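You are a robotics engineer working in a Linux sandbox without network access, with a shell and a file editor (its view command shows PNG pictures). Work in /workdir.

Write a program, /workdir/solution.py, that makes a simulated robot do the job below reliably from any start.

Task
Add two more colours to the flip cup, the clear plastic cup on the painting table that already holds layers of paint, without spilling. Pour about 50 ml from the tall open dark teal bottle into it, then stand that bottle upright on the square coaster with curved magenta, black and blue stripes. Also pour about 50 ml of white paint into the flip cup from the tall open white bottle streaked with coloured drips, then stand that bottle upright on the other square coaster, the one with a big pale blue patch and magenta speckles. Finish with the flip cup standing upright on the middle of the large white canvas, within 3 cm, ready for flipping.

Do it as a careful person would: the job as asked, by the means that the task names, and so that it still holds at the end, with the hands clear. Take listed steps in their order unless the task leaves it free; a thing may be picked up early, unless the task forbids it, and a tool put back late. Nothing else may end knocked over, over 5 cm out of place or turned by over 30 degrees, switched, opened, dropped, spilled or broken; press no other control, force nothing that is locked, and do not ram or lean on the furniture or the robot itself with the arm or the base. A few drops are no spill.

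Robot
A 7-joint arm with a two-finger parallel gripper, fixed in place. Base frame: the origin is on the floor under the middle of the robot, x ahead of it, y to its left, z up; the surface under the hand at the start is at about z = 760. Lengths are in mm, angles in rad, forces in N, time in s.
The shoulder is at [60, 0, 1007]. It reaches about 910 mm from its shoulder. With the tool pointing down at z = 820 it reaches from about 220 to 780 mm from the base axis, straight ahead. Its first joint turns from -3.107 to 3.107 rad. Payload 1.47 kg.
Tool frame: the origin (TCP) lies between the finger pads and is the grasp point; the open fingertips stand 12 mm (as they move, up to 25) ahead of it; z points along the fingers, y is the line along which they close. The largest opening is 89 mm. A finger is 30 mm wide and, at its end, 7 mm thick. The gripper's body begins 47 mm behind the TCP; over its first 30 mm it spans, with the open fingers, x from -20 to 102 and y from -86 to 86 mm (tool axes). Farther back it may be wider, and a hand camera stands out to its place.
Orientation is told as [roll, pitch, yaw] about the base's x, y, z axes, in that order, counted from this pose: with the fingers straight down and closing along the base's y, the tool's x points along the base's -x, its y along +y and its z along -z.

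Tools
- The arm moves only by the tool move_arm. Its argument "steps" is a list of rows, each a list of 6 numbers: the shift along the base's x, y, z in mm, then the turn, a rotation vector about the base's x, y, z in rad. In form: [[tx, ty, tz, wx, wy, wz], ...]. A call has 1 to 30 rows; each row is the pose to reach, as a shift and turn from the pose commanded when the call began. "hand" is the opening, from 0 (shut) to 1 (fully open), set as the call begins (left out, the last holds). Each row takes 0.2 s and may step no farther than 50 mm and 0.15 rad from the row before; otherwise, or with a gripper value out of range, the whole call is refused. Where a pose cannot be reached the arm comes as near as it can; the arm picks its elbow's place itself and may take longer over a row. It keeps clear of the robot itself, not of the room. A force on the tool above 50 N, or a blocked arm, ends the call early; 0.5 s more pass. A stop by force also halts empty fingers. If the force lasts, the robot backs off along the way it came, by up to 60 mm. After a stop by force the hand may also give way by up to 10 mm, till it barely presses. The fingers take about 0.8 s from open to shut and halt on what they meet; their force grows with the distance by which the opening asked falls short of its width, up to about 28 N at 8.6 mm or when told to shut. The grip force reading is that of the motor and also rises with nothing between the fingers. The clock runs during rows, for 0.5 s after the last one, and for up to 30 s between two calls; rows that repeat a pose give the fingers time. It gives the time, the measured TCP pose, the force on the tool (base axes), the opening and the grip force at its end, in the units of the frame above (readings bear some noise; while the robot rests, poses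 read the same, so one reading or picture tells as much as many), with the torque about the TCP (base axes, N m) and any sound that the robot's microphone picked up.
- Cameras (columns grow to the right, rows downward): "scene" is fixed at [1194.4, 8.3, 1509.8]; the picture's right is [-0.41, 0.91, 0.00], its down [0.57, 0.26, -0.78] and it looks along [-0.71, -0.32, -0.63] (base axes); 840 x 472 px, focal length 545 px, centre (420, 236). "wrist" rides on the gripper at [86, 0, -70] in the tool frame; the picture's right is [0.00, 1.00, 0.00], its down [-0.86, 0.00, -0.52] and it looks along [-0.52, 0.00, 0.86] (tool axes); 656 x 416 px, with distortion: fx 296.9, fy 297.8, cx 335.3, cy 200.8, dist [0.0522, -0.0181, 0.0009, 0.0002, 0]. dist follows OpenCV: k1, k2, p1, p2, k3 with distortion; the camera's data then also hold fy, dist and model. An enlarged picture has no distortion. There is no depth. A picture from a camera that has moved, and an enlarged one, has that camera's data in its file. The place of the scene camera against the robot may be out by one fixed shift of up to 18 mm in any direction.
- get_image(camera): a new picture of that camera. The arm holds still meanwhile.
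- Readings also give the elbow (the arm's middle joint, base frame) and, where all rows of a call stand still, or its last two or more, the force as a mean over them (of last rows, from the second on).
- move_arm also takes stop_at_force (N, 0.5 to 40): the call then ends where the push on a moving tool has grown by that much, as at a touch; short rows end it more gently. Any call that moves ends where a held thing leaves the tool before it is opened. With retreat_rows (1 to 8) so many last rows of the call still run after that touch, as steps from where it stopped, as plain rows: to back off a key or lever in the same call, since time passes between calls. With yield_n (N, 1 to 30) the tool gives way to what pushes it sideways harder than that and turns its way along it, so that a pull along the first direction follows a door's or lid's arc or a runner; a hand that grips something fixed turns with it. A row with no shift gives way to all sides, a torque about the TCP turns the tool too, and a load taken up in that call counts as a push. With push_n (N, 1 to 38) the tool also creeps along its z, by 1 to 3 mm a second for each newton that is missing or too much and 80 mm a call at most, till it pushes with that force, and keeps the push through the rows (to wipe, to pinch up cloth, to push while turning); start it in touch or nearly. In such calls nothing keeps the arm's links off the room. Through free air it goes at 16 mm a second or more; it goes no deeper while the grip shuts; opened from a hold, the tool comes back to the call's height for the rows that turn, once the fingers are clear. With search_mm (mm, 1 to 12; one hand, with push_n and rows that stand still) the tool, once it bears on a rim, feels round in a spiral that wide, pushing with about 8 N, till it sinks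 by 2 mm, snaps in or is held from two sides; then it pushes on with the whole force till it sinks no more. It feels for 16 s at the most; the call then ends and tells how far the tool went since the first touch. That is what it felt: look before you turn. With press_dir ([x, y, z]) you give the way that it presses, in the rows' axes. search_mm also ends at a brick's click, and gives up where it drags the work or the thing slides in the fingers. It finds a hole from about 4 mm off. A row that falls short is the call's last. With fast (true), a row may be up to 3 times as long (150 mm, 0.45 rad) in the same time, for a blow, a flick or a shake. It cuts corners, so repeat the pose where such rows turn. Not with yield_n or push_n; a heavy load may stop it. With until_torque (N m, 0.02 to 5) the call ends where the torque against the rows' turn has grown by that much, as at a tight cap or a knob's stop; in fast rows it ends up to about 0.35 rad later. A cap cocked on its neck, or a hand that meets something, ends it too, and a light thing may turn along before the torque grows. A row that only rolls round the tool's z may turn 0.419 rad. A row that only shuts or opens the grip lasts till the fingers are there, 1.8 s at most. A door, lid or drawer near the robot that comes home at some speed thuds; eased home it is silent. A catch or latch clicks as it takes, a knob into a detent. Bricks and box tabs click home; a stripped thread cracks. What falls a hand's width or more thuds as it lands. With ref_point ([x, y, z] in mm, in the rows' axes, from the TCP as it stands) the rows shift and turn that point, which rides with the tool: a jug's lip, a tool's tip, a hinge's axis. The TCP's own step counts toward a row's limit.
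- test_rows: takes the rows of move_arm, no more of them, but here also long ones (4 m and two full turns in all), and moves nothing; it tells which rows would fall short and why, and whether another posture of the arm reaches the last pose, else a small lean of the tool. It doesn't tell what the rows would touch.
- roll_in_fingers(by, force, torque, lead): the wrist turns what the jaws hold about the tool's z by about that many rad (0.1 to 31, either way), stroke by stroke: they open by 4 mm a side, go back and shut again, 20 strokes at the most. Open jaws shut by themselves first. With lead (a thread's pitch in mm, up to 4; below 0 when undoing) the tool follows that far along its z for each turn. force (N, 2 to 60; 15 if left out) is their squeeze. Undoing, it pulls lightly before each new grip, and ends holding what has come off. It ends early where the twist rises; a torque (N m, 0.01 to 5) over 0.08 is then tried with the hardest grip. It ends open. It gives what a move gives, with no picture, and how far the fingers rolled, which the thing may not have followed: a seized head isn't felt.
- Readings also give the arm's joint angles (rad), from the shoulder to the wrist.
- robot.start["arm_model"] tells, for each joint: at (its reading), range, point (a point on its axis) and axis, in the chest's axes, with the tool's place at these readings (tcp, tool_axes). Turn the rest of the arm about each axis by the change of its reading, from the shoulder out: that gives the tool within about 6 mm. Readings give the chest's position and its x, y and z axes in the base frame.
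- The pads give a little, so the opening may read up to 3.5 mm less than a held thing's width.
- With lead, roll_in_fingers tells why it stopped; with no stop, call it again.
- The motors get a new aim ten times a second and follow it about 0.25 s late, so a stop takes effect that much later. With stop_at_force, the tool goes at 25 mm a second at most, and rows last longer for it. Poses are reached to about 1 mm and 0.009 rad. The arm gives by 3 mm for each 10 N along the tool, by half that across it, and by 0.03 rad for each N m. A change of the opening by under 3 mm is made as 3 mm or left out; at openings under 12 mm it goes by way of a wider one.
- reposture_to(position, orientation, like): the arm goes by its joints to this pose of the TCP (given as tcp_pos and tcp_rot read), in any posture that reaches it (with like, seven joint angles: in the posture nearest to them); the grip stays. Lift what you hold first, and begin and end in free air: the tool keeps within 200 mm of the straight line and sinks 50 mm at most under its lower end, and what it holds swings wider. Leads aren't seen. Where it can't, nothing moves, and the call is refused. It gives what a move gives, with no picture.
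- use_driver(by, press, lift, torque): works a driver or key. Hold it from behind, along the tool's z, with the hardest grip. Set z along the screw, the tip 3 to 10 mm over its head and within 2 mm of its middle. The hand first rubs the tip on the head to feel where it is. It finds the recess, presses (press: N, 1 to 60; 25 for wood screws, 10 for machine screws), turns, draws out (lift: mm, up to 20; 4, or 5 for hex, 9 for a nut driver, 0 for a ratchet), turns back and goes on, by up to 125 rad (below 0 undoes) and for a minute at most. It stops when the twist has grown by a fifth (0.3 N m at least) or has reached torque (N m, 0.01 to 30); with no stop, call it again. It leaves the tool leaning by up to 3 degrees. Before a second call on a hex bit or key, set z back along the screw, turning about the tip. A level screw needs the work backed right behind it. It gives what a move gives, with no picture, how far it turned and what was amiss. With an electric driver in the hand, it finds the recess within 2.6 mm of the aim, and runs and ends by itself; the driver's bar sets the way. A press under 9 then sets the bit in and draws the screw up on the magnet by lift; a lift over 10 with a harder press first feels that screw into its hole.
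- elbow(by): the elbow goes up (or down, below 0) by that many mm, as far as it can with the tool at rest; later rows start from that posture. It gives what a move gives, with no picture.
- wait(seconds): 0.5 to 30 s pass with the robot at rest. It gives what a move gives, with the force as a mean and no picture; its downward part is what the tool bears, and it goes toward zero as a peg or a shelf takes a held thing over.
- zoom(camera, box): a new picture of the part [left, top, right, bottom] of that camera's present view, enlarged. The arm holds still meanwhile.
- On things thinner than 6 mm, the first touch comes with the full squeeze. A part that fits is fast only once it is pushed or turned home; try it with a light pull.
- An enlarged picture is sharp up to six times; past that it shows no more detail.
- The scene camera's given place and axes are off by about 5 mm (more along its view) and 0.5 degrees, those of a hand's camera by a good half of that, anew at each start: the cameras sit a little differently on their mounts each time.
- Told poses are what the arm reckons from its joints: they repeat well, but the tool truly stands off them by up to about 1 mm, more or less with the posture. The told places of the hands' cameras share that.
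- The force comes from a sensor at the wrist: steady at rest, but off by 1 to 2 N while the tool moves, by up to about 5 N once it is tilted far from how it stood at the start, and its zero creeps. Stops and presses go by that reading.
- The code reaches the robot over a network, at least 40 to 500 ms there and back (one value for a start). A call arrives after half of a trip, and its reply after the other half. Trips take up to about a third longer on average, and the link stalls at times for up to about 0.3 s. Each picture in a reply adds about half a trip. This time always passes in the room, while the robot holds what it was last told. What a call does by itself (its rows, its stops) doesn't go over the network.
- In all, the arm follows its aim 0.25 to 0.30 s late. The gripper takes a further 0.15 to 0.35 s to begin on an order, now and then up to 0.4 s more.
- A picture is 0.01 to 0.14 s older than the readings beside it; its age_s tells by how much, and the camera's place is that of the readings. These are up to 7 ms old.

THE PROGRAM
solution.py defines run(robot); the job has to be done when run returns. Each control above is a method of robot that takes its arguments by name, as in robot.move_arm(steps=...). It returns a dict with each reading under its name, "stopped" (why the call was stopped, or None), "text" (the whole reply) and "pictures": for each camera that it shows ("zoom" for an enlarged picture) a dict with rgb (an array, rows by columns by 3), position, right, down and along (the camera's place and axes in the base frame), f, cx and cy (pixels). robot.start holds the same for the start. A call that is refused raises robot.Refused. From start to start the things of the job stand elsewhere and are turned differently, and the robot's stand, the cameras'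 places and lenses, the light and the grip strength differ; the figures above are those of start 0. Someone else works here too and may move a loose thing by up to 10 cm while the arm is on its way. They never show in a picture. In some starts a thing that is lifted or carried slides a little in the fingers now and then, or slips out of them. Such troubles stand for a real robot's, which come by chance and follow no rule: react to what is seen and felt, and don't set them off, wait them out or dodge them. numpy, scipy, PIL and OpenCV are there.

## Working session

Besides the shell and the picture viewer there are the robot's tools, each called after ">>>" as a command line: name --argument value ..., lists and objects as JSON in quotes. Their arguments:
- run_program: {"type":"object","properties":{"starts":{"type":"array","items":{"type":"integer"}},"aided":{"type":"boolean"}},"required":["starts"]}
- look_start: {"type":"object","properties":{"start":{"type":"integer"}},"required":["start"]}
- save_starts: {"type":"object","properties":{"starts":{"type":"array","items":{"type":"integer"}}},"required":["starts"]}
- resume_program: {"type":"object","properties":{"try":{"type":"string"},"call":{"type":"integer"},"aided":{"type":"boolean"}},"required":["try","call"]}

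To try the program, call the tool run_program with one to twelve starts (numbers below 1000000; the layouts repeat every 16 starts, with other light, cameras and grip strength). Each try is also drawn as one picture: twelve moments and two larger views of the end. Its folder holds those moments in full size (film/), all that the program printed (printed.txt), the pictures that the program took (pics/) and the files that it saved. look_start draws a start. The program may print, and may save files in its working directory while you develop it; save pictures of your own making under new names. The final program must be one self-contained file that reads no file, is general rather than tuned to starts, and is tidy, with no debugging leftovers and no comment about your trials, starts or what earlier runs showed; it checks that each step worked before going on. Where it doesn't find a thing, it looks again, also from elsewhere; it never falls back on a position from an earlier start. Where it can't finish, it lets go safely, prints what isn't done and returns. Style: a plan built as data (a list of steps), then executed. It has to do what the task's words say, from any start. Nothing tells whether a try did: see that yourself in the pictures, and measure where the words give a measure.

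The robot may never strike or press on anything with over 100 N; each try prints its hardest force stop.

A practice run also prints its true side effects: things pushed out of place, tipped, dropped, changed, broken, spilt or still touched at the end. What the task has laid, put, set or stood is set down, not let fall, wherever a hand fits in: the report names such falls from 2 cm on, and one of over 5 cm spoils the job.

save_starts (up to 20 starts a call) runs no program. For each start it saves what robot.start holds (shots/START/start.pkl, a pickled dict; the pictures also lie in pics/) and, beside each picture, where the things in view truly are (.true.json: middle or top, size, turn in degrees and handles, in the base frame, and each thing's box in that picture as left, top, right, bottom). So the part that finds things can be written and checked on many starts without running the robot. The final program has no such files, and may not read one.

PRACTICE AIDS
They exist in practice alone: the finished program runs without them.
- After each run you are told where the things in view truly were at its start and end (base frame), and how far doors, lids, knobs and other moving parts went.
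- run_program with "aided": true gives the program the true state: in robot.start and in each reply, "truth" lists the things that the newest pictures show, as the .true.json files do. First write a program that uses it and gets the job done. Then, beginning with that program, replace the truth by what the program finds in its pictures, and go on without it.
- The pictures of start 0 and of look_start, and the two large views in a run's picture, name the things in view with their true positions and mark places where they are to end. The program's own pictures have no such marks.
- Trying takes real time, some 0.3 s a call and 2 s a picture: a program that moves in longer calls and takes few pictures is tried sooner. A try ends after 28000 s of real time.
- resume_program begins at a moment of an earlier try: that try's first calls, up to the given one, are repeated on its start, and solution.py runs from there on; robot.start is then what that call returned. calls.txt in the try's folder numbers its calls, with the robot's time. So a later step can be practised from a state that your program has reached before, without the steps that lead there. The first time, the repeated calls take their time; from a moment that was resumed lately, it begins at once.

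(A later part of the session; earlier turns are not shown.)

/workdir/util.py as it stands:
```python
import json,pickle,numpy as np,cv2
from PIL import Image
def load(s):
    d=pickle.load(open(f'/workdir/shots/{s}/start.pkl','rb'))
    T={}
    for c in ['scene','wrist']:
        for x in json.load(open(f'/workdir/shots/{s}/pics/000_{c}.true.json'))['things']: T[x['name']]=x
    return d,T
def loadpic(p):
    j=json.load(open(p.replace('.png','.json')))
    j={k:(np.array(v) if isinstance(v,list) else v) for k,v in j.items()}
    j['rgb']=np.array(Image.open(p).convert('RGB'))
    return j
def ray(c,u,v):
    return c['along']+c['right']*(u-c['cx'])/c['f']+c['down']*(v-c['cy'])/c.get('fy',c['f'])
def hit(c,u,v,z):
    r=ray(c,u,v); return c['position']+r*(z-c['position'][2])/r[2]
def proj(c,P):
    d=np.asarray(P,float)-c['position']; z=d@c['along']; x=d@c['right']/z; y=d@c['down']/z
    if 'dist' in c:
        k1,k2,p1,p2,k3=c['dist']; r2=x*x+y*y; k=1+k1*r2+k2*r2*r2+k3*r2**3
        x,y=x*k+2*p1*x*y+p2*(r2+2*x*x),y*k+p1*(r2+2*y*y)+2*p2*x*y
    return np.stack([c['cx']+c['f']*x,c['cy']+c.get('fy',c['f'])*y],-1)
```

>>> run_program --starts '[0]' --aided true

```text
start 0: the program ran to its end; ended at 343 s after 316 calls; force stops 0; side effects: flip cup broken; picture: runs/007_start0/film.png
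truly, at the start (base frame, mm): teal paint bottle middle [264.0, -143.0, 882.0], turned 3.0 degrees; flip cup middle [513.0, -279.0, 822.0], turned -119.0 degrees; magenta and black coaster middle [502.0, -83.0, 763.0], turned -144.0 degrees; white paint bottle middle [279.0, -281.0, 882.0], turned 90.0 degrees; pale blue and magenta coaster middle [795.0, -289.0, 763.0], turned -163.0 degrees; large canvas face top [450.0, -600.0, 839.0], turned 90.0 degrees; magenta paint bottle cap middle [260.0, 0.0, 925.0], turned 90.0 degrees; black paint bottle cap middle [255.0, 85.0, 925.0], turned 90.0 degrees; torch gas knob middle [241.0, 200.0, 909.0], turned to 0.0 degrees (shut 0.0, open 120.0); magenta paint bottle middle [260.0, 0.0, 845.0], turned 90.0 degrees; black paint bottle middle [255.0, 85.0, 845.0], turned 90.0 degrees; kitchen scale middle [440.0, 105.0, 769.0], turned 90.0 degrees; kitchen scale tare button middle [526.0, 160.0, 779.0], slid to -0.0 (shut 0.0, open 2.0); butane torch middle [267.0, 200.0, 831.0], turned 90.0 degrees
truly, at the end (base frame, mm): teal paint bottle middle [502.0, -62.0, 889.0], turned -80.0 degrees; flip cup middle [438.0, 100.0, 840.0], turned -146.0 degrees; magenta and black coaster middle [502.0, -83.0, 763.0], turned -144.0 degrees; white paint bottle middle [797.0, -289.0, 889.0], turned 33.0 degrees; pale blue and magenta coaster middle [795.0, -289.0, 763.0], turned -163.0 degrees; large canvas face top [450.0, -600.0, 839.0], turned 90.0 degrees; grey paint bottle cap middle [722.0, -395.0, 978.0], turned 90.0 degrees; grey paint bottle middle [722.0, -395.0, 861.0], turned 90.0 degrees; plastic riser middle [611.0, -394.0, 791.0], turned 90.0 degrees; orange stained stir stick middle [682.0, -406.0, 761.0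], turned 95.0 degrees; purple coated stir stick middle [650.0, 0.0, 761.0], turned 176.0 degrees; clean stir stick middle [654.0, 30.0, 761.0], turned 179.0 degrees; white paint bottle cap middle [376.0, -260.0, 778.0], turned 45.0 degrees; clean stir stick middle [658.0, 60.0, 761.0], turned -178.0 degrees
truly, parts that move: torch gas knob turns from 0 (shut) to 120 (open) degrees: 0 at the start, 0 to 0 on the way, 0 at the end; kitchen scale tare button slides from 0 (shut) to 2 (open) mm: -0 at the start, -0 to -0 on the way, -0 at the end; turntable platter turns from 0 (shut) to 360 (open) degrees: 0 at the start, 0 to 0 on the way, 0 at the end; torch igniter slides from 0 (shut) to 6 (open) mm: -0 at the start, -0 to -0 on the way, -0 at the end
.8 t 1.540 1.539 F -0.07
step 111.3 t 1.550 1.547 F -0.08
step 113.8 t 1.560 1.560 F -0.17
step 116.3 t 1.570 1.569 F -0.18
step 118.8 t 1.580 1.578 F -0.09
step 121.3 t 1.590 1.586 F -0.10
step 123.8 t 1.600 1.599 F 0.02
step 126.3 t 1.610 1.613 F -0.13
step 128.8 t 1.620 1.621 F -0.21
step 131.3 t 1.630 1.631 F -0.13
step 133.9 t 1.640 1.638 F 0.04
step 136.4 t 1.650 1.649 F 0.16
step 138.9 t 1.660 1.659 F 0.23
hold 141.1 t 1.660 1.659 F 0.27
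hold 143.3 t 1.660 1.659 F 0.38
hold 145.6 t 1.660 1.659 F 0.46
hold 147.8 t 1.660 1.659 F 0.48
hold 150.0 t 1.660 1.659 F 0.57
hold 152.2 t 1.660 1.659 F 0.62
back 154.8 t 1.560 1.560 F 0.59
back 158.5 t 1.560 1.560 F 0.61
again 161.0 t 1.670 1.676 F 0.80
again 162.7 t 1.670 1.676 F 0.83
again 164.4 t 1.670 1.676 F 0.92
again 166.2 t 1.670 1.676 F 0.93
back 169.7 t 1.570 1.570 F 0.91
None
stopped in row 8: the force on the tool changed by as much as was asked; the commanded pose now lies on the row's line, as far along as the tool got
None
[  2.38  -1.12 275.   110.  ] [47.59]
None
grip 208.1 None [272.1, -285.6, 919.9] F [-0.33, 0.53, 0.07] M [-0.01, 0.01, -0.03] w 79.5 28.2
WEIGHT 4.119999999999999
None
step 233.5 t 1.530 1.531 F -1.04
step 236.0 t 1.540 1.536 F -1.37
step 238.5 t 1.550 1.551 F -1.05
step 241.1 t 1.560 1.556 F -1.35
step 243.5 t 1.570 1.570 F -1.35
step 246.2 t 1.580 1.578 F -1.26
step 248.7 t 1.590 1.590 F -1.41
step 251.2 t 1.600 1.603 F -1.49
step 253.7 t 1.610 1.607 F -1.41
step 256.2 t 1.620 1.619 F -1.43
step 258.7 t 1.630 1.635 F -1.31
step 261.2 t 1.640 1.640 F -1.12
step 263.7 t 1.650 1.649 F -1.03
step 266.2 t 1.660 1.663 F -0.93
step 268.7 t 1.670 1.672 F -0.86
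step 271.4 t 1.680 1.680 F -0.50
step 273.9 t 1.690 1.690 F -0.38
step 276.4 t 1.700 1.699 F -0.35
step 278.9 t 1.710 1.709 F -0.16
step 281.4 t 1.720 1.719 F 0.02
step 283.9 t 1.730 1.730 F 0.06
step 286.4 t 1.740 1.740 F 0.31
step 288.9 t 1.750 1.751 F 0.45
hold 291.1 t 1.750 1.751 F 0.58
hold 293.3 t 1.750 1.751 F 0.65
hold 295.5 t 1.750 1.751 F 0.70
hold 297.8 t 1.750 1.751 F 0.77
hold 300.0 t 1.750 1.751 F 0.80
hold 302.2 t 1.750 1.751 F 0.87
back 304.7 t 1.650 1.651 F 0.82
back 308.5 t 1.650 1.651 F 0.81
again 311.0 t 1.760 1.759 F 0.88
again 312.7 t 1.760 1.759 F 0.87
again 314.4 t 1.760 1.759 F 0.92
again 316.2 t 1.760 1.759 F 0.95
back 319.7 t 1.660 1.660 F 0.95
None
stopped in row 12: the force on the tool changed by as much as was asked; the commanded pose now lies on the row's line, as far along as the tool got
None
```

```bash
cd /workdir; d=$(ls -d runs/* | tail -1); echo $d; cut -c1-130 $d/printed.txt | grep -v '^None' | head -70; python3 - <<'E'
import glob
from util import *
from PIL import ImageDraw
d=sorted(glob.glob('runs/*'))[-1]; fs=sorted(glob.glob(d+'/pics/*zoom.png')); ims=[]
for f in fs:
    c=loadpic(f); u=proj(c,[533,112,778]).astype(int); k=int(c['f']/40)
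    x=Image.fromarray(c['rgb']).crop((u[0]-k,u[1]-k//2,u[0]+k,u[1]+k//2)).resize((120,60)); ImageDraw.Draw(x).text((1,1),f[-12:-9],fill=(255,255,0)); ims.append(x)
im=Image.new('RGB',(1200,60*(len(ims)//10+1)))
for i,x in enumerate(ims): im.paste(x,((i%10)*120,(i//10)*60))
im.save('pics/a.png')
E
```

```text
runs/007_start0
grip 24.4 None [512.1, -264.4, 829.8] F [-1.07, 1.69, 3.92] M [-0.1, 0.04, 0.01] w 61.9 22.2
WEIGHT 2.32
stopped in row 12: the force on the tool changed by as much as was asked; the commanded pose now lies on the row's line, as far al
{'centre': [438.0, 100.0, 840.0], 'yaw': -146.0, 'tilt': 0}
[  2.19  -1.06 275.   110.  ] [44.57]
grip 69.3 None [271.7, -145.5, 920.4] F [-0.15, -0.48, 0.17] M [-0.05, -0.1, 0.03] w 78.7 28.0
WEIGHT 4.47
step 91.3 t 1.470 1.467 F -0.08
step 93.8 t 1.480 1.478 F 0.10
step 96.3 t 1.490 1.486 F 0.04
step 98.8 t 1.500 1.501 F -0.03
step 101.3 t 1.510 1.508 F -0.10
step 103.8 t 1.520 1.517 F -0.07
step 106.3 t 1.530 1.532 F -0.04
step 108.8 t 1.540 1.539 F -0.07
step 111.3 t 1.550 1.547 F -0.08
step 113.8 t 1.560 1.560 F -0.17
step 116.3 t 1.570 1.569 F -0.18
step 118.8 t 1.580 1.578 F -0.09
step 121.3 t 1.590 1.586 F -0.10
step 123.8 t 1.600 1.599 F 0.02
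step 126.3 t 1.610 1.613 F -0.13
step 128.8 t 1.620 1.621 F -0.21
step 131.3 t 1.630 1.631 F -0.13
step 133.9 t 1.640 1.638 F 0.04
step 136.4 t 1.650 1.649 F 0.16
step 138.9 t 1.660 1.659 F 0.23
hold 141.1 t 1.660 1.659 F 0.27
hold 143.3 t 1.660 1.659 F 0.38
hold 145.6 t 1.660 1.659 F 0.46
hold 147.8 t 1.660 1.659 F 0.48
hold 150.0 t 1.660 1.659 F 0.57
hold 152.2 t 1.660 1.659 F 0.62
back 154.8 t 1.560 1.560 F 0.59
back 158.5 t 1.560 1.560 F 0.61
again 161.0 t 1.670 1.676 F 0.80
again 162.7 t 1.670 1.676 F 0.83
again 164.4 t 1.670 1.676 F 0.92
again 166.2 t 1.670 1.676 F 0.93
back 169.7 t 1.570 1.570 F 0.91
stopped in row 8: the force on the tool changed by as much as was asked; the commanded pose now lies on the row's line, as far alo
[  2.38  -1.12 275.   110.  ] [47.59]
grip 208.1 None [272.1, -285.6, 919.9] F [-0.33, 0.53, 0.07] M [-0.01, 0.01, -0.03] w 79.5 28.2
WEIGHT 4.119999999999999
step 233.5 t 1.530 1.531 F -1.04
step 236.0 t 1.540 1.536 F -1.37
step 238.5 t 1.550 1.551 F -1.05
step 241.1 t 1.560 1.556 F -1.35
step 243.5 t 1.570 1.570 F -1.35
step 246.2 t 1.580 1.578 F -1.26
step 248.7 t 1.590 1.590 F -1.41
step 251.2 t 1.600 1.603 F -1.49
step 253.7 t 1.610 1.607 F -1.41
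step 256.2 t 1.620 1.619 F -1.43
step 258.7 t 1.630 1.635 F -1.31
step 261.2 t 1.640 1.640 F -1.12
step 263.7 t 1.650 1.649 F -1.03
step 266.2 t 1.660 1.663 F -0.93
step 268.7 t 1.670 1.672 F -0.86
step 271.4 t 1.680 1.680 F -0.50
step 273.9 t 1.690 1.690 F -0.38
step 276.4 t 1.700 1.699 F -0.35
step 278.9 t 1.710 1.709 F -0.16
step 281.4 t 1.720 1.719 F 0.02
step 283.9 t 1.730 1.730 F 0.06
step 286.4 t 1.740 1.740 F 0.31
step 288.9 t 1.750 1.751 F 0.45
hold 291.1 t 1.750 1.751 F 0.58
hold 293.3 t 1.750 1.751 F 0.65
hold 295.5 t 1.750 1.751 F 0.70
```

View /workdir/pics/a.png

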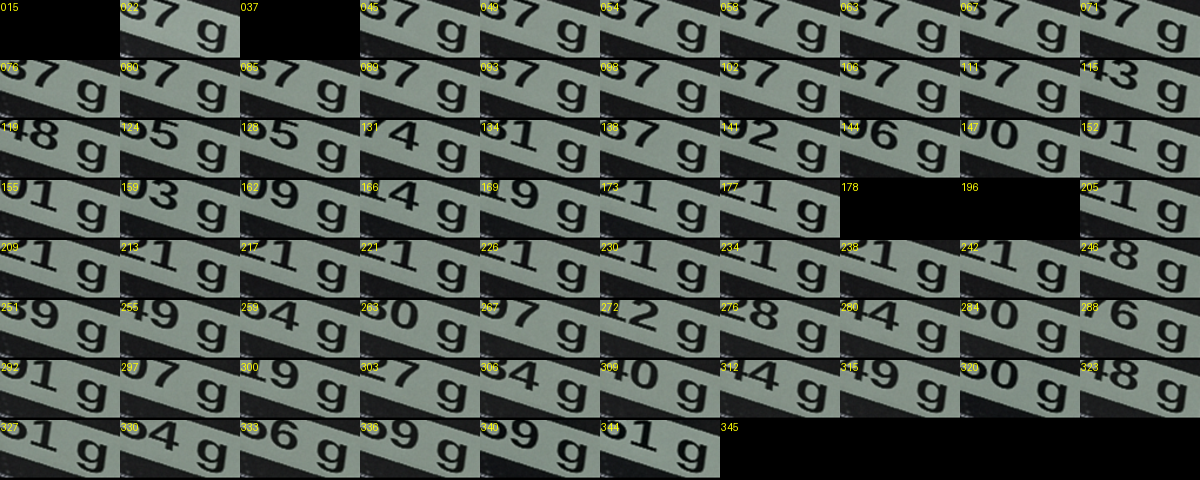

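```bash
cd /workdir; ls; ls runs; wc -l src/*; cat src/p0_head.py src/p1_motion.py
```

```text
diag.py
ikfit.py
kin.py
lev.py
mont.py
ov.py
pics
runs
shots
solution.py
src
start0
study.py
tr.py
util.py
002_start0
003_start14
004_start11
004_start13
005_start6
006_start0
007_start0
   23 src/aid.py
   27 src/exp1.py
   38 src/exp2.py
   49 src/p0_head.py
  373 src/p1_motion.py
   61 src/p3_drive.py
  571 total
"""Pour two paints into the flip cup, stand the bottles on their coasters, stand the cup on the canvas.

Lengths are in mm, angles in rad, forces in N, all in the robot's base frame.
"""
from dataclasses import dataclass, field, replace

import cv2
import numpy as np
from scipy import ndimage, optimize
from scipy.spatial.transform import Rotation, Slerp

TABLE = 760.0
SAFE_HEIGHT = TABLE + 310
UP = np.array([0.0, 0.0, 1.0])
TOOL_DOWN = np.diag([-1.0, 1.0, -1.0])


class Trouble(Exception):
    """A step cannot be done."""


@dataclass(frozen=True)
class Vessel:
    """A round thing: its outline as (height, radius), and where and how steeply it is gripped."""
    outline: tuple
    grip_height: float
    grip_short: float
    grip_pitch: float

    @property
    def height(self):
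        return self.outline[-1][0]

    @property
    def mouth(self):
        return self.outline[-1][1]

    def radius(self, height):
        return np.interp(height, *zip(*self.outline))


TEAL, WHITE, CUP = "teal bottle", "white bottle", "flip cup"
STRIPED, SPECKLED, CANVAS = "striped coaster", "speckled coaster", "canvas"
VESSELS = {
    TEAL: Vessel(((0, 40), (195, 40), (225, 22), (245, 22)), 160, 8, 0.47),
    WHITE: Vessel(((0, 40), (195, 40), (228, 15), (245, 15)), 160, 8, 0.47),
    CUP: Vessel(((0, 28), (120, 43), (124, 46.5)), 68, 14, 0.47),
}


# ---------------------------------------------------------------- geometry

def turn(vector):
    return Rotation.from_rotvec(vector).as_matrix()


def turn_vector(matrix):
    return Rotation.from_matrix(matrix).as_rotvec()


def heading(angle):
    return np.stack([np.cos(angle), np.sin(angle), np.zeros_like(angle)], -1)


def bearing(vector):
    return np.arctan2(vector[..., 1], vector[..., 0])


def pitched(pitch):
    """Tool axes with the fingers along +x, lowered by the pitch, and the camera on top."""
    s, c = np.sin(pitch), np.cos(pitch)
    return np.array([[s, 0, c], [0, -1, 0], [c, 0, -s]])


def pose_axes(pose):
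    """A pose is (x, y, z of a vessel's foot, bearing of the fingers, tilt about and across that bearing)."""
    flat = pose.reshape(-1, 6)
    axes = turn(flat[:, 3:4] * UP) @ turn(np.column_stack([flat[:, 4:], np.zeros(len(flat))]))
    return axes.reshape(pose.shape[:-1] + (3, 3))


def upright(foot, facing):
    """Poses of a vessel that stands on a point, one for each bearing of the fingers."""
    pose = np.zeros(np.shape(facing) + (6,))
    pose[..., :3], pose[..., 3] = foot, facing
    return pose


def raised(pose, by):
    return pose + np.multiply.outer(by, (0, 0, 1, 0, 0, 0))


def place_points(origin, axes, points):
    return origin[..., None, :] + points @ np.swapaxes(axes, -1, -2)


def legs(waypoints, counts):
    """Evenly spaced poses along the legs between waypoints, without the first waypoint."""
    parts = [a[..., None, :] + (b - a)[..., None, :] * (np.arange(1, n + 1) / n)[:, None]
             for a, b, n in zip(waypoints, waypoints[1:], counts)]
    return np.concatenate(parts, -2)


@dataclass
class Grip:
    """The tool's place and axes in the frame of a vessel."""
    name: str
    offset: np.ndarray
    axes: np.ndarray

    @classmethod
    def usual(cls, name):
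        vessel = VESSELS[name]
        return cls(name, np.array([-vessel.grip_short, 0.0, vessel.grip_height]), pitched(vessel.grip_pitch))

    def tool(self, pose):
        axes = pose_axes(pose)
        return pose[..., :3] + axes @ self.offset, axes @ self.axes

    def backed_off(self, pose, distance=80.0):
        """The pose moved backwards along the fingers."""
        out = np.array(pose, float)
        out[..., :3] -= distance * self.tool(pose)[1][..., 2]
        return out


class Arm:
    """Kinematics and body of the arm, for many postures at once."""

    HAND = np.array([(0, y * s, z, r) for s in (-1, 1) for y, z, r in
                     ((44, 2, 11), (46, -20, 12), (58, -42, 12), (72, -64, 14), (20, -70, 30), (14, -110, 37))]
                    + [(x, 44 * s, 6, 9) for s in (-1, 1) for x in (-10, 10)]
                    + [(92, 0, -76, 21), (60, 0, -100, 14), (-42, 0, -96, 25), (0, 0, -150, 48)], float)

    def __init__(self, start):
        model, chest = start["arm_model"], np.array(start["chest position"])
        self.zero, self.limits = np.array(model["at"]), np.array(model["range"])
        self.points, self.tcp = np.array(model["point"]) + chest, np.array(model["tcp"]) + chest
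        self.axes = np.array([np.array(a) / np.linalg.norm(a) for a in model["axis"]])
        self.tool_axes = Rotation.from_matrix(np.array(model["tool_axes"]).T).as_matrix()
        self.cross = np.array([np.cross(np.eye(3), a) for a in self.axes])
        self.shoulder = self.points[0]
        self.post = chest[:2] + (-90.0, 175.0)

    def forward(self, q):
        axes, shift = np.tile(np.eye(3), (len(q), 1, 1)), np.zeros((len(q), 3))
        points, lines = [], []
        for i, (point, k) in enumerate(zip(self.points, self.cross)):
            points.append(axes @ point + shift)
            lines.append(axes @ self.axes[i])
            angle = (q[:, i] - self.zero[i])[:, None, None]
            axes = axes @ (np.eye(3) + np.sin(angle) * k + (1 - np.cos(angle)) * (k @ k))
            shift = points[-1] - axes @ point
        return axes @ self.tcp + shift, axes @ self.tool_axes, np.stack(points, 1), np.stack(lines, 1)

    def follow(self, q, position, axes, rounds=3):
        """The least change of the joints that reaches the tool poses, as the arm itself finds it."""
        for _ in range(rounds):
            tcp, now, points, lines = self.forward(q)
            error = np.concatenate([(position - tcp) / 1000, turn_vector(axes @ np.swapaxes(now, 1, 2))], 1)
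            jacobian = np.concatenate([np.cross(lines, (tcp[:, None] - points) / 1000), lines], 2)
            step = (jacobian @ np.linalg.solve(np.swapaxes(jacobian, 1, 2) @ jacobian + 2e-5 * np.eye(6),
                                               error[..., None]))[..., 0]
            step /= np.maximum(1, np.abs(step).max(1, keepdims=True) / 0.5)
            q = np.clip(q + step, *self.limits.T)
        return q, np.abs(error).max(1) < 3e-3

    def links(self, q):
        """Balls that cover the upper arm, the forearm and the wrist: their centres and radii."""
        _, axes, p, a = self.forward(q)
        upper, fore = p[:, 2] - p[:, 1], a[:, 4]
        balls = [(p[:, 1] + 0.3 * upper + 60 * a[:, 1], 55), (p[:, 1] + 0.55 * upper + 15 * a[:, 1], 55),
                 (p[:, 1] + 0.8 * upper, 55), (p[:, 2], 55), (p[:, 3], 55), (p[:, 3] - 80 * a[:, 3], 52),
                 (p[:, 4] - 280 * fore - 40 * a[:, 3], 55), (p[:, 4] - 225 * fore, 50), (p[:, 4] - 165 * fore, 48),
                 (p[:, 4] - 110 * fore - 35 * a[:, 5], 42), (p[:, 4] - 55 * fore - 60 * a[:, 5], 40),
                 (p[:, 4] - 60 * a[:, 5], 45), (p[:, 4] + 15 * a[:, 5], 48),
                 (p[:, 6] - 85 * axes[..., 2], 46), (p[:, 6] - 42 * axes[..., 2], 46)]
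        return np.stack([b[0] for b in balls], 1), np.array([b[1] for b in balls], float)

    def stand_gap(self, points):
        """Distance from the robot's own column and post."""
        column = np.linalg.norm(points - self.shoulder, axis=-1) - 135
        below = np.linalg.norm(points[..., :2] - self.shoulder[:2], axis=-1) - 70
        column = np.where(points[..., 2] < self.shoulder[2], np.minimum(column, below), column)
        return np.minimum(column, self.post_gap(points))

    def post_gap(self, points):
        return np.linalg.norm(points[..., :2] - self.post, axis=-1) - 35


# ---------------------------------------------------------------- what is in the way

class Clutter:
    """Distances from everything that stands on the table, given as a map of heights."""

    CELL, LAYERS = 10.0, 42

    def __init__(self, corner, heights):
        self.corner, self.heights = np.append(corner, TABLE), heights
        levels = np.arange(self.LAYERS) * self.CELL
        taken = (heights[..., None] > 12) & (levels <= heights[..., None])
        self.distance = ndimage.distance_transform_edt(~taken, sampling=self.CELL).astype(np.float32)

    def gap(self, points):
        cells = (points.reshape(-1, 3) - self.corner) / self.CELL
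        return ndimage.map_coordinates(self.distance, cells.T, order=1, mode="nearest").reshape(points.shape[:-1])


@dataclass
class Layout:
    """Where the things of the job are: a vessel's foot, or the middle of a stand's top."""
    clutter: Clutter
    places: dict = field(default_factory=dict)

    def moved(self, name, place):
        return replace(self, places={**self.places, name: np.array(place[:3])})

    def gap(self, points, without=None):
        gap = self.clutter.gap(points)
        for name, vessel in VESSELS.items():
            if name != without:
                offset = points - self.places[name]
                out = np.hypot(offset[..., 0], offset[..., 1]) - vessel.radius(offset[..., 2])
                above = offset[..., 2] - vessel.height
                gap = np.minimum(gap, np.where(above > 0, np.hypot(np.maximum(out, 0), above), out))
        return gap


def vessel_balls(vessel):
    heights = np.arange(35, vessel.height - 10, 32)
    angles = np.arange(6) * np.pi / 3
    body = [(0, 0, h, vessel.radius(h) + 2) for h in heights]
    edges = [((r - 7) * np.cos(a), (r - 7) * np.sin(a), h, 9)
             for h, r in ((9, vessel.radius(0)), (vessel.height - 9, vessel.mouth)) for a in angles]
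    return np.array(body + edges)


# ---------------------------------------------------------------- planning

@dataclass
class Options:
    """Candidate motions: the posture at their end, their cost and what was chosen on the way."""
    q: np.ndarray
    pose: np.ndarray
    cost: np.ndarray
    chosen: dict = field(default_factory=dict)

    def __len__(self):
        return len(self.cost)

    def __getitem__(self, index):
        return Options(self.q[index], self.pose[index], self.cost[index], {k: v[index] for k, v in self.chosen.items()})

    def best(self, count):
        """The cheapest ones, with few from each bearing of the hand so that they stay varied."""
        order = np.argsort(self.cost)
        order = order[np.isfinite(self.cost[order])]
        seen, keep = {}, []
        for i in order:
            key = (round(self.pose[i, 3] / 0.2), round(self.q[i, 6] / 1.0))
            seen[key] = seen.get(key, 0) + 1
            if seen[key] <= 4:
                keep.append(i)
        return self[np.array(keep[:count], int)]


def crowding(gap, wanted, least):
    return np.where(gap < least, np.inf, np.maximum(0, 1 - gap / wanted) ** 2)


class Planner:
    """Tries many random motions against the arm's model and the layout, and keeps the roomiest."""

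    LIFTS = (45.0, 150.0, 275.0)
    LAST_TILT = 1.80

    def __init__(self, arm):
        self.arm, self.rng, self.effort = arm, np.random.default_rng(0), 1500

    def hand_cost(self, poses, grip, layout, loaded):
        hand = place_points(*grip.tool(poses), Arm.HAND[:, :3])
        room = np.minimum(layout.gap(hand, grip.name), hand[..., 2] - TABLE) - Arm.HAND[:, 3]
        room = np.minimum(room, self.arm.stand_gap(hand) - Arm.HAND[:, 3] - 15).min(-1)
        if loaded:
            balls = vessel_balls(VESSELS[grip.name])
            body = place_points(poses[..., :3], pose_axes(poses), balls[:, :3])
            gap = np.minimum(layout.gap(body, grip.name), self.arm.stand_gap(body) - 15) - balls[:, 3]
            room = np.minimum(room, gap.min(-1))
        return crowding(room, 45, -2)

    def arm_cost(self, q, layout):
        centres, radii = self.arm.links(q)
        room = np.minimum(layout.gap(centres), centres[..., 2] - TABLE)
        room = np.minimum(room, self.arm.post_gap(centres))
        room[:, 8:] = np.minimum(room[:, 8:], self.arm.stand_gap(centres[:, 8:]))
        travel = np.minimum(q - self.arm.limits[:, 0], self.arm.limits[:, 1] - q).min(1)
        folded = np.minimum(2.75 - q[:, 3], 2.95 - q[:, 5])
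        return (2 * crowding((room - radii).min(1), 70, 6) + crowding(travel, 0.5, 0.12)
                + crowding(folded, 0.35, 0) + crowding(q[:, 3], 0.9, 0.55))

    def track(self, options, poses, grip, layout, loaded):
        """The options carried on through their rows of poses."""
        q, cost = options.q.copy(), options.cost.copy()
        for k in range(poses.shape[1]):
            live = np.flatnonzero(np.isfinite(cost))
            cost[live] += self.hand_cost(poses[live, k], grip, layout, loaded)
        for k in range(poses.shape[1]):
            live = np.flatnonzero(np.isfinite(cost))
            if not len(live):
                break
            new, reached = self.arm.follow(q[live], *grip.tool(poses[live, k]))
            jump = np.abs(new - q[live]).max(1)
            cost[live] += np.where(reached & (jump < 0.45), 4 * jump ** 2 + self.arm_cost(new, layout), np.inf)
            q[live] = new
        return Options(q, poses[:, -1], cost, dict(options.chosen))

    def spread(self, options, count):
        return options[self.rng.integers(len(options), size=count)]

    def pick(self, name, layout):
        """Postures over a vessel from which the open hand can be brought down and slid around it."""
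        grip, count = Grip.usual(name), self.effort
        pose = upright(layout.places[name], self.rng.uniform(-np.pi, np.pi, count))
        before = grip.backed_off(pose)
        above = raised(before, SAFE_HEIGHT - grip.tool(before)[0][:, 2])
        position, axes = grip.tool(above)
        q = self.rng.uniform((-0.6, -0.3, -0.8, 0.9, -1.6, 0.0, -2.6), (0.6, 0.8, 0.8, 2.0, 1.6, 2.4, 2.6), (count, 7))
        q[:, 0] += bearing(position - self.arm.shoulder)
        q, reached = self.arm.follow(q, position, axes, 25)
        sound = reached & (np.abs(q[:, 2]) < 1.3) & (np.abs(q[:, 4]) < 2.2) & (q[:, 1] > -0.6)
        route = [above, before, pose]
        options = Options(q, above, np.where(sound, 0.0, np.inf), {"posture": q, "pick": np.stack(route, 1)})
        return self.track(options, legs(route, (5, 4)), grip, layout, False)

    def carry(self, options, key, goal, lift, grip, layout):
        """Routes up to the lift, by a random point between, and down to the goal."""
        count, start = len(options), options.pose
        top, over = start.copy(), goal.copy()
        top[:, 2] = np.maximum(start[:, 2], TABLE + lift)
        over[:, 2] = np.maximum(goal[:, 2], TABLE + lift)
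        via = top + (over - top) * self.rng.uniform(0.25, 0.75, (count, 1))
        via[:, :2] += self.rng.normal(0, 1, (count, 2)) * self.rng.choice((10, 50, 110), (count, 1))
        via[:, 2] = np.maximum(top[:, 2], over[:, 2]) if key == "to stand" else via[:, 2]
        via[:, 3] = top[:, 3] + (over[:, 3] - top[:, 3]) * self.rng.uniform(0.1, 0.9, count)
        route = [start, top, via, over, goal]
        options = self.track(options, legs(route, (4, 13, 13, 4)), grip, layout, True)
        options.cost += np.linalg.norm(np.diff(np.stack(route)[..., :3], axis=0), axis=2).sum(0) / 250
        options.chosen[key] = np.stack(route, 1)
        return options

    def lifts(self, count):
        return self.rng.choice(self.LIFTS, count, p=(0.4, 0.35, 0.25))

    def pour(self, options, grip, layout):
        """Ways to bring the held bottle beside the cup and tip it all the way over."""
        count, vessel, cup = self.effort, VESSELS[grip.name], layout.places[CUP]
        outward = bearing(cup - self.arm.shoulder)
        style = np.column_stack([outward + self.rng.uniform(-2.6, 2.6, count),
                                 self.rng.choice((-1, 1), count) * self.rng.uniform(0.8, 1.7, count),
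                                 self.lifts(count), self.rng.choice((45.0, 110.0), count)])
        tilts = np.linspace(0, self.LAST_TILT, 13)
        poses = pouring_poses(vessel, cup, style[:, None], tilts)
        q = np.tile((outward, 0.3, 0, 1.4, 0, 0.6, 0), (count, 1))
        turned = (style[:, 0] - outward)[:, None] * (0, 0, 0, 0, -0.3, 0, 0.8)
        q, reached = self.arm.follow(q + turned, *grip.tool(poses[:, 0]), 20)
        trial = self.track(Options(q, poses[:, 0], np.where(reached, 0.0, np.inf)), poses, grip, layout, True)
        good = np.argsort(trial.cost)[:min(150, np.isfinite(trial.cost).sum())]
        if not len(good):
            return options[good]
        options, good = self.spread(options, count), self.rng.choice(good, count)
        style, poses = style[good], poses[good]
        laps = 2 * np.pi * np.round((options.q[:, 6] * 0 + options.pose[:, 3] - outward) / (2 * np.pi) + self.rng.normal(0, 0.1, count))
        style[:, 0] += laps
        poses[..., 3] += laps[:, None]
        options.chosen["pour"] = style
        options = self.carry(options, "to cup", poses[:, 0], np.maximum(self.lifts(count), 0), grip, layout)
        options.cost = self.track(options, poses[:, 1:], grip, layout, True).cost
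        options.cost += (style[:, 3] - 45) / 40 + 4 * np.maximum(0, np.cos(style[:, 1])) ** 2
        return options

    def stand(self, options, spot, grip, layout):
        """Ways to carry the held vessel to a spot, set it down and draw the hand back and up."""
        options = self.spread(options, self.effort)
        count = len(options)
        outward = bearing(spot - self.arm.shoulder)
        facing = outward + self.rng.normal(0, 1, count) * self.rng.choice((0.4, 1.5), count)
        facing = options.pose[:, 3] + (facing - options.pose[:, 3] + np.pi) % (2 * np.pi) - np.pi
        down = upright(spot, facing)
        goal = raised(down, 25)
        options = self.carry(options, "to stand", goal, self.lifts(count), grip, layout)
        after = grip.backed_off(down)
        above = raised(after, SAFE_HEIGHT - grip.tool(after)[0][:, 2])
        above[:, :3] -= 30 * heading(facing)
        options.chosen["leave"] = np.stack([down, after, above], 1)
        return self.track(options, legs([goal, down, after, above], (1, 3, 5)), grip, layout.moved(grip.name, spot), False)


def pouring_poses(vessel, cup, style, tilt):
    """The bottle's pose at a tilt: its lip over the cup, its body clear of the rim and the table.

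    The style is the bearing of the fingers, the way of the pour from that bearing,
    and how high the bottle's foot is kept at first and later on.
    """
    facing, way, first, later, tilt = np.broadcast_arrays(*np.moveaxis(style, -1, 0), tilt)
    early = np.clip(1 - tilt / 0.8, 0, 1)
    short = 14 + np.where(first > VESSELS[CUP].height + 20, 0, 130) * early
    heights = np.linspace(vessel.height - 110, vessel.height, 23)
    radii = vessel.radius(heights) + 12 * (np.abs(heights - vessel.grip_height) < 25)
    s, c = np.sin(tilt)[..., None], np.cos(tilt)[..., None]
    ahead = (heights - vessel.height) * s + (radii - vessel.mouth) * c - short[..., None]
    rise = (heights - vessel.height) * c - (radii - vessel.mouth) * s
    outside = np.maximum(0, -ahead - VESSELS[CUP].mouth)
    over_rim = (np.sqrt(np.maximum(0, 18 ** 2 - outside ** 2)) - 3 * np.maximum(0, outside - 18) - rise).max(-1)
    over_table = (later + (first - later) * early + vessel.height * np.cos(tilt)
                  + (vessel.radius(0) - vessel.mouth) * np.sin(tilt))
    pose = upright(cup - short[..., None] * heading(facing + way), facing)
    pose[..., 2] = np.maximum(cup[2] + VESSELS[CUP].height + over_rim, TABLE + over_table)
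    pose[..., 4], pose[..., 5] = -tilt * np.sin(way), tilt * np.cos(way)
    lip = vessel.mouth * heading(way) + vessel.height * UP
    pose[..., :3] -= (pose_axes(pose) @ lip[..., None])[..., 0]
    return pose
```

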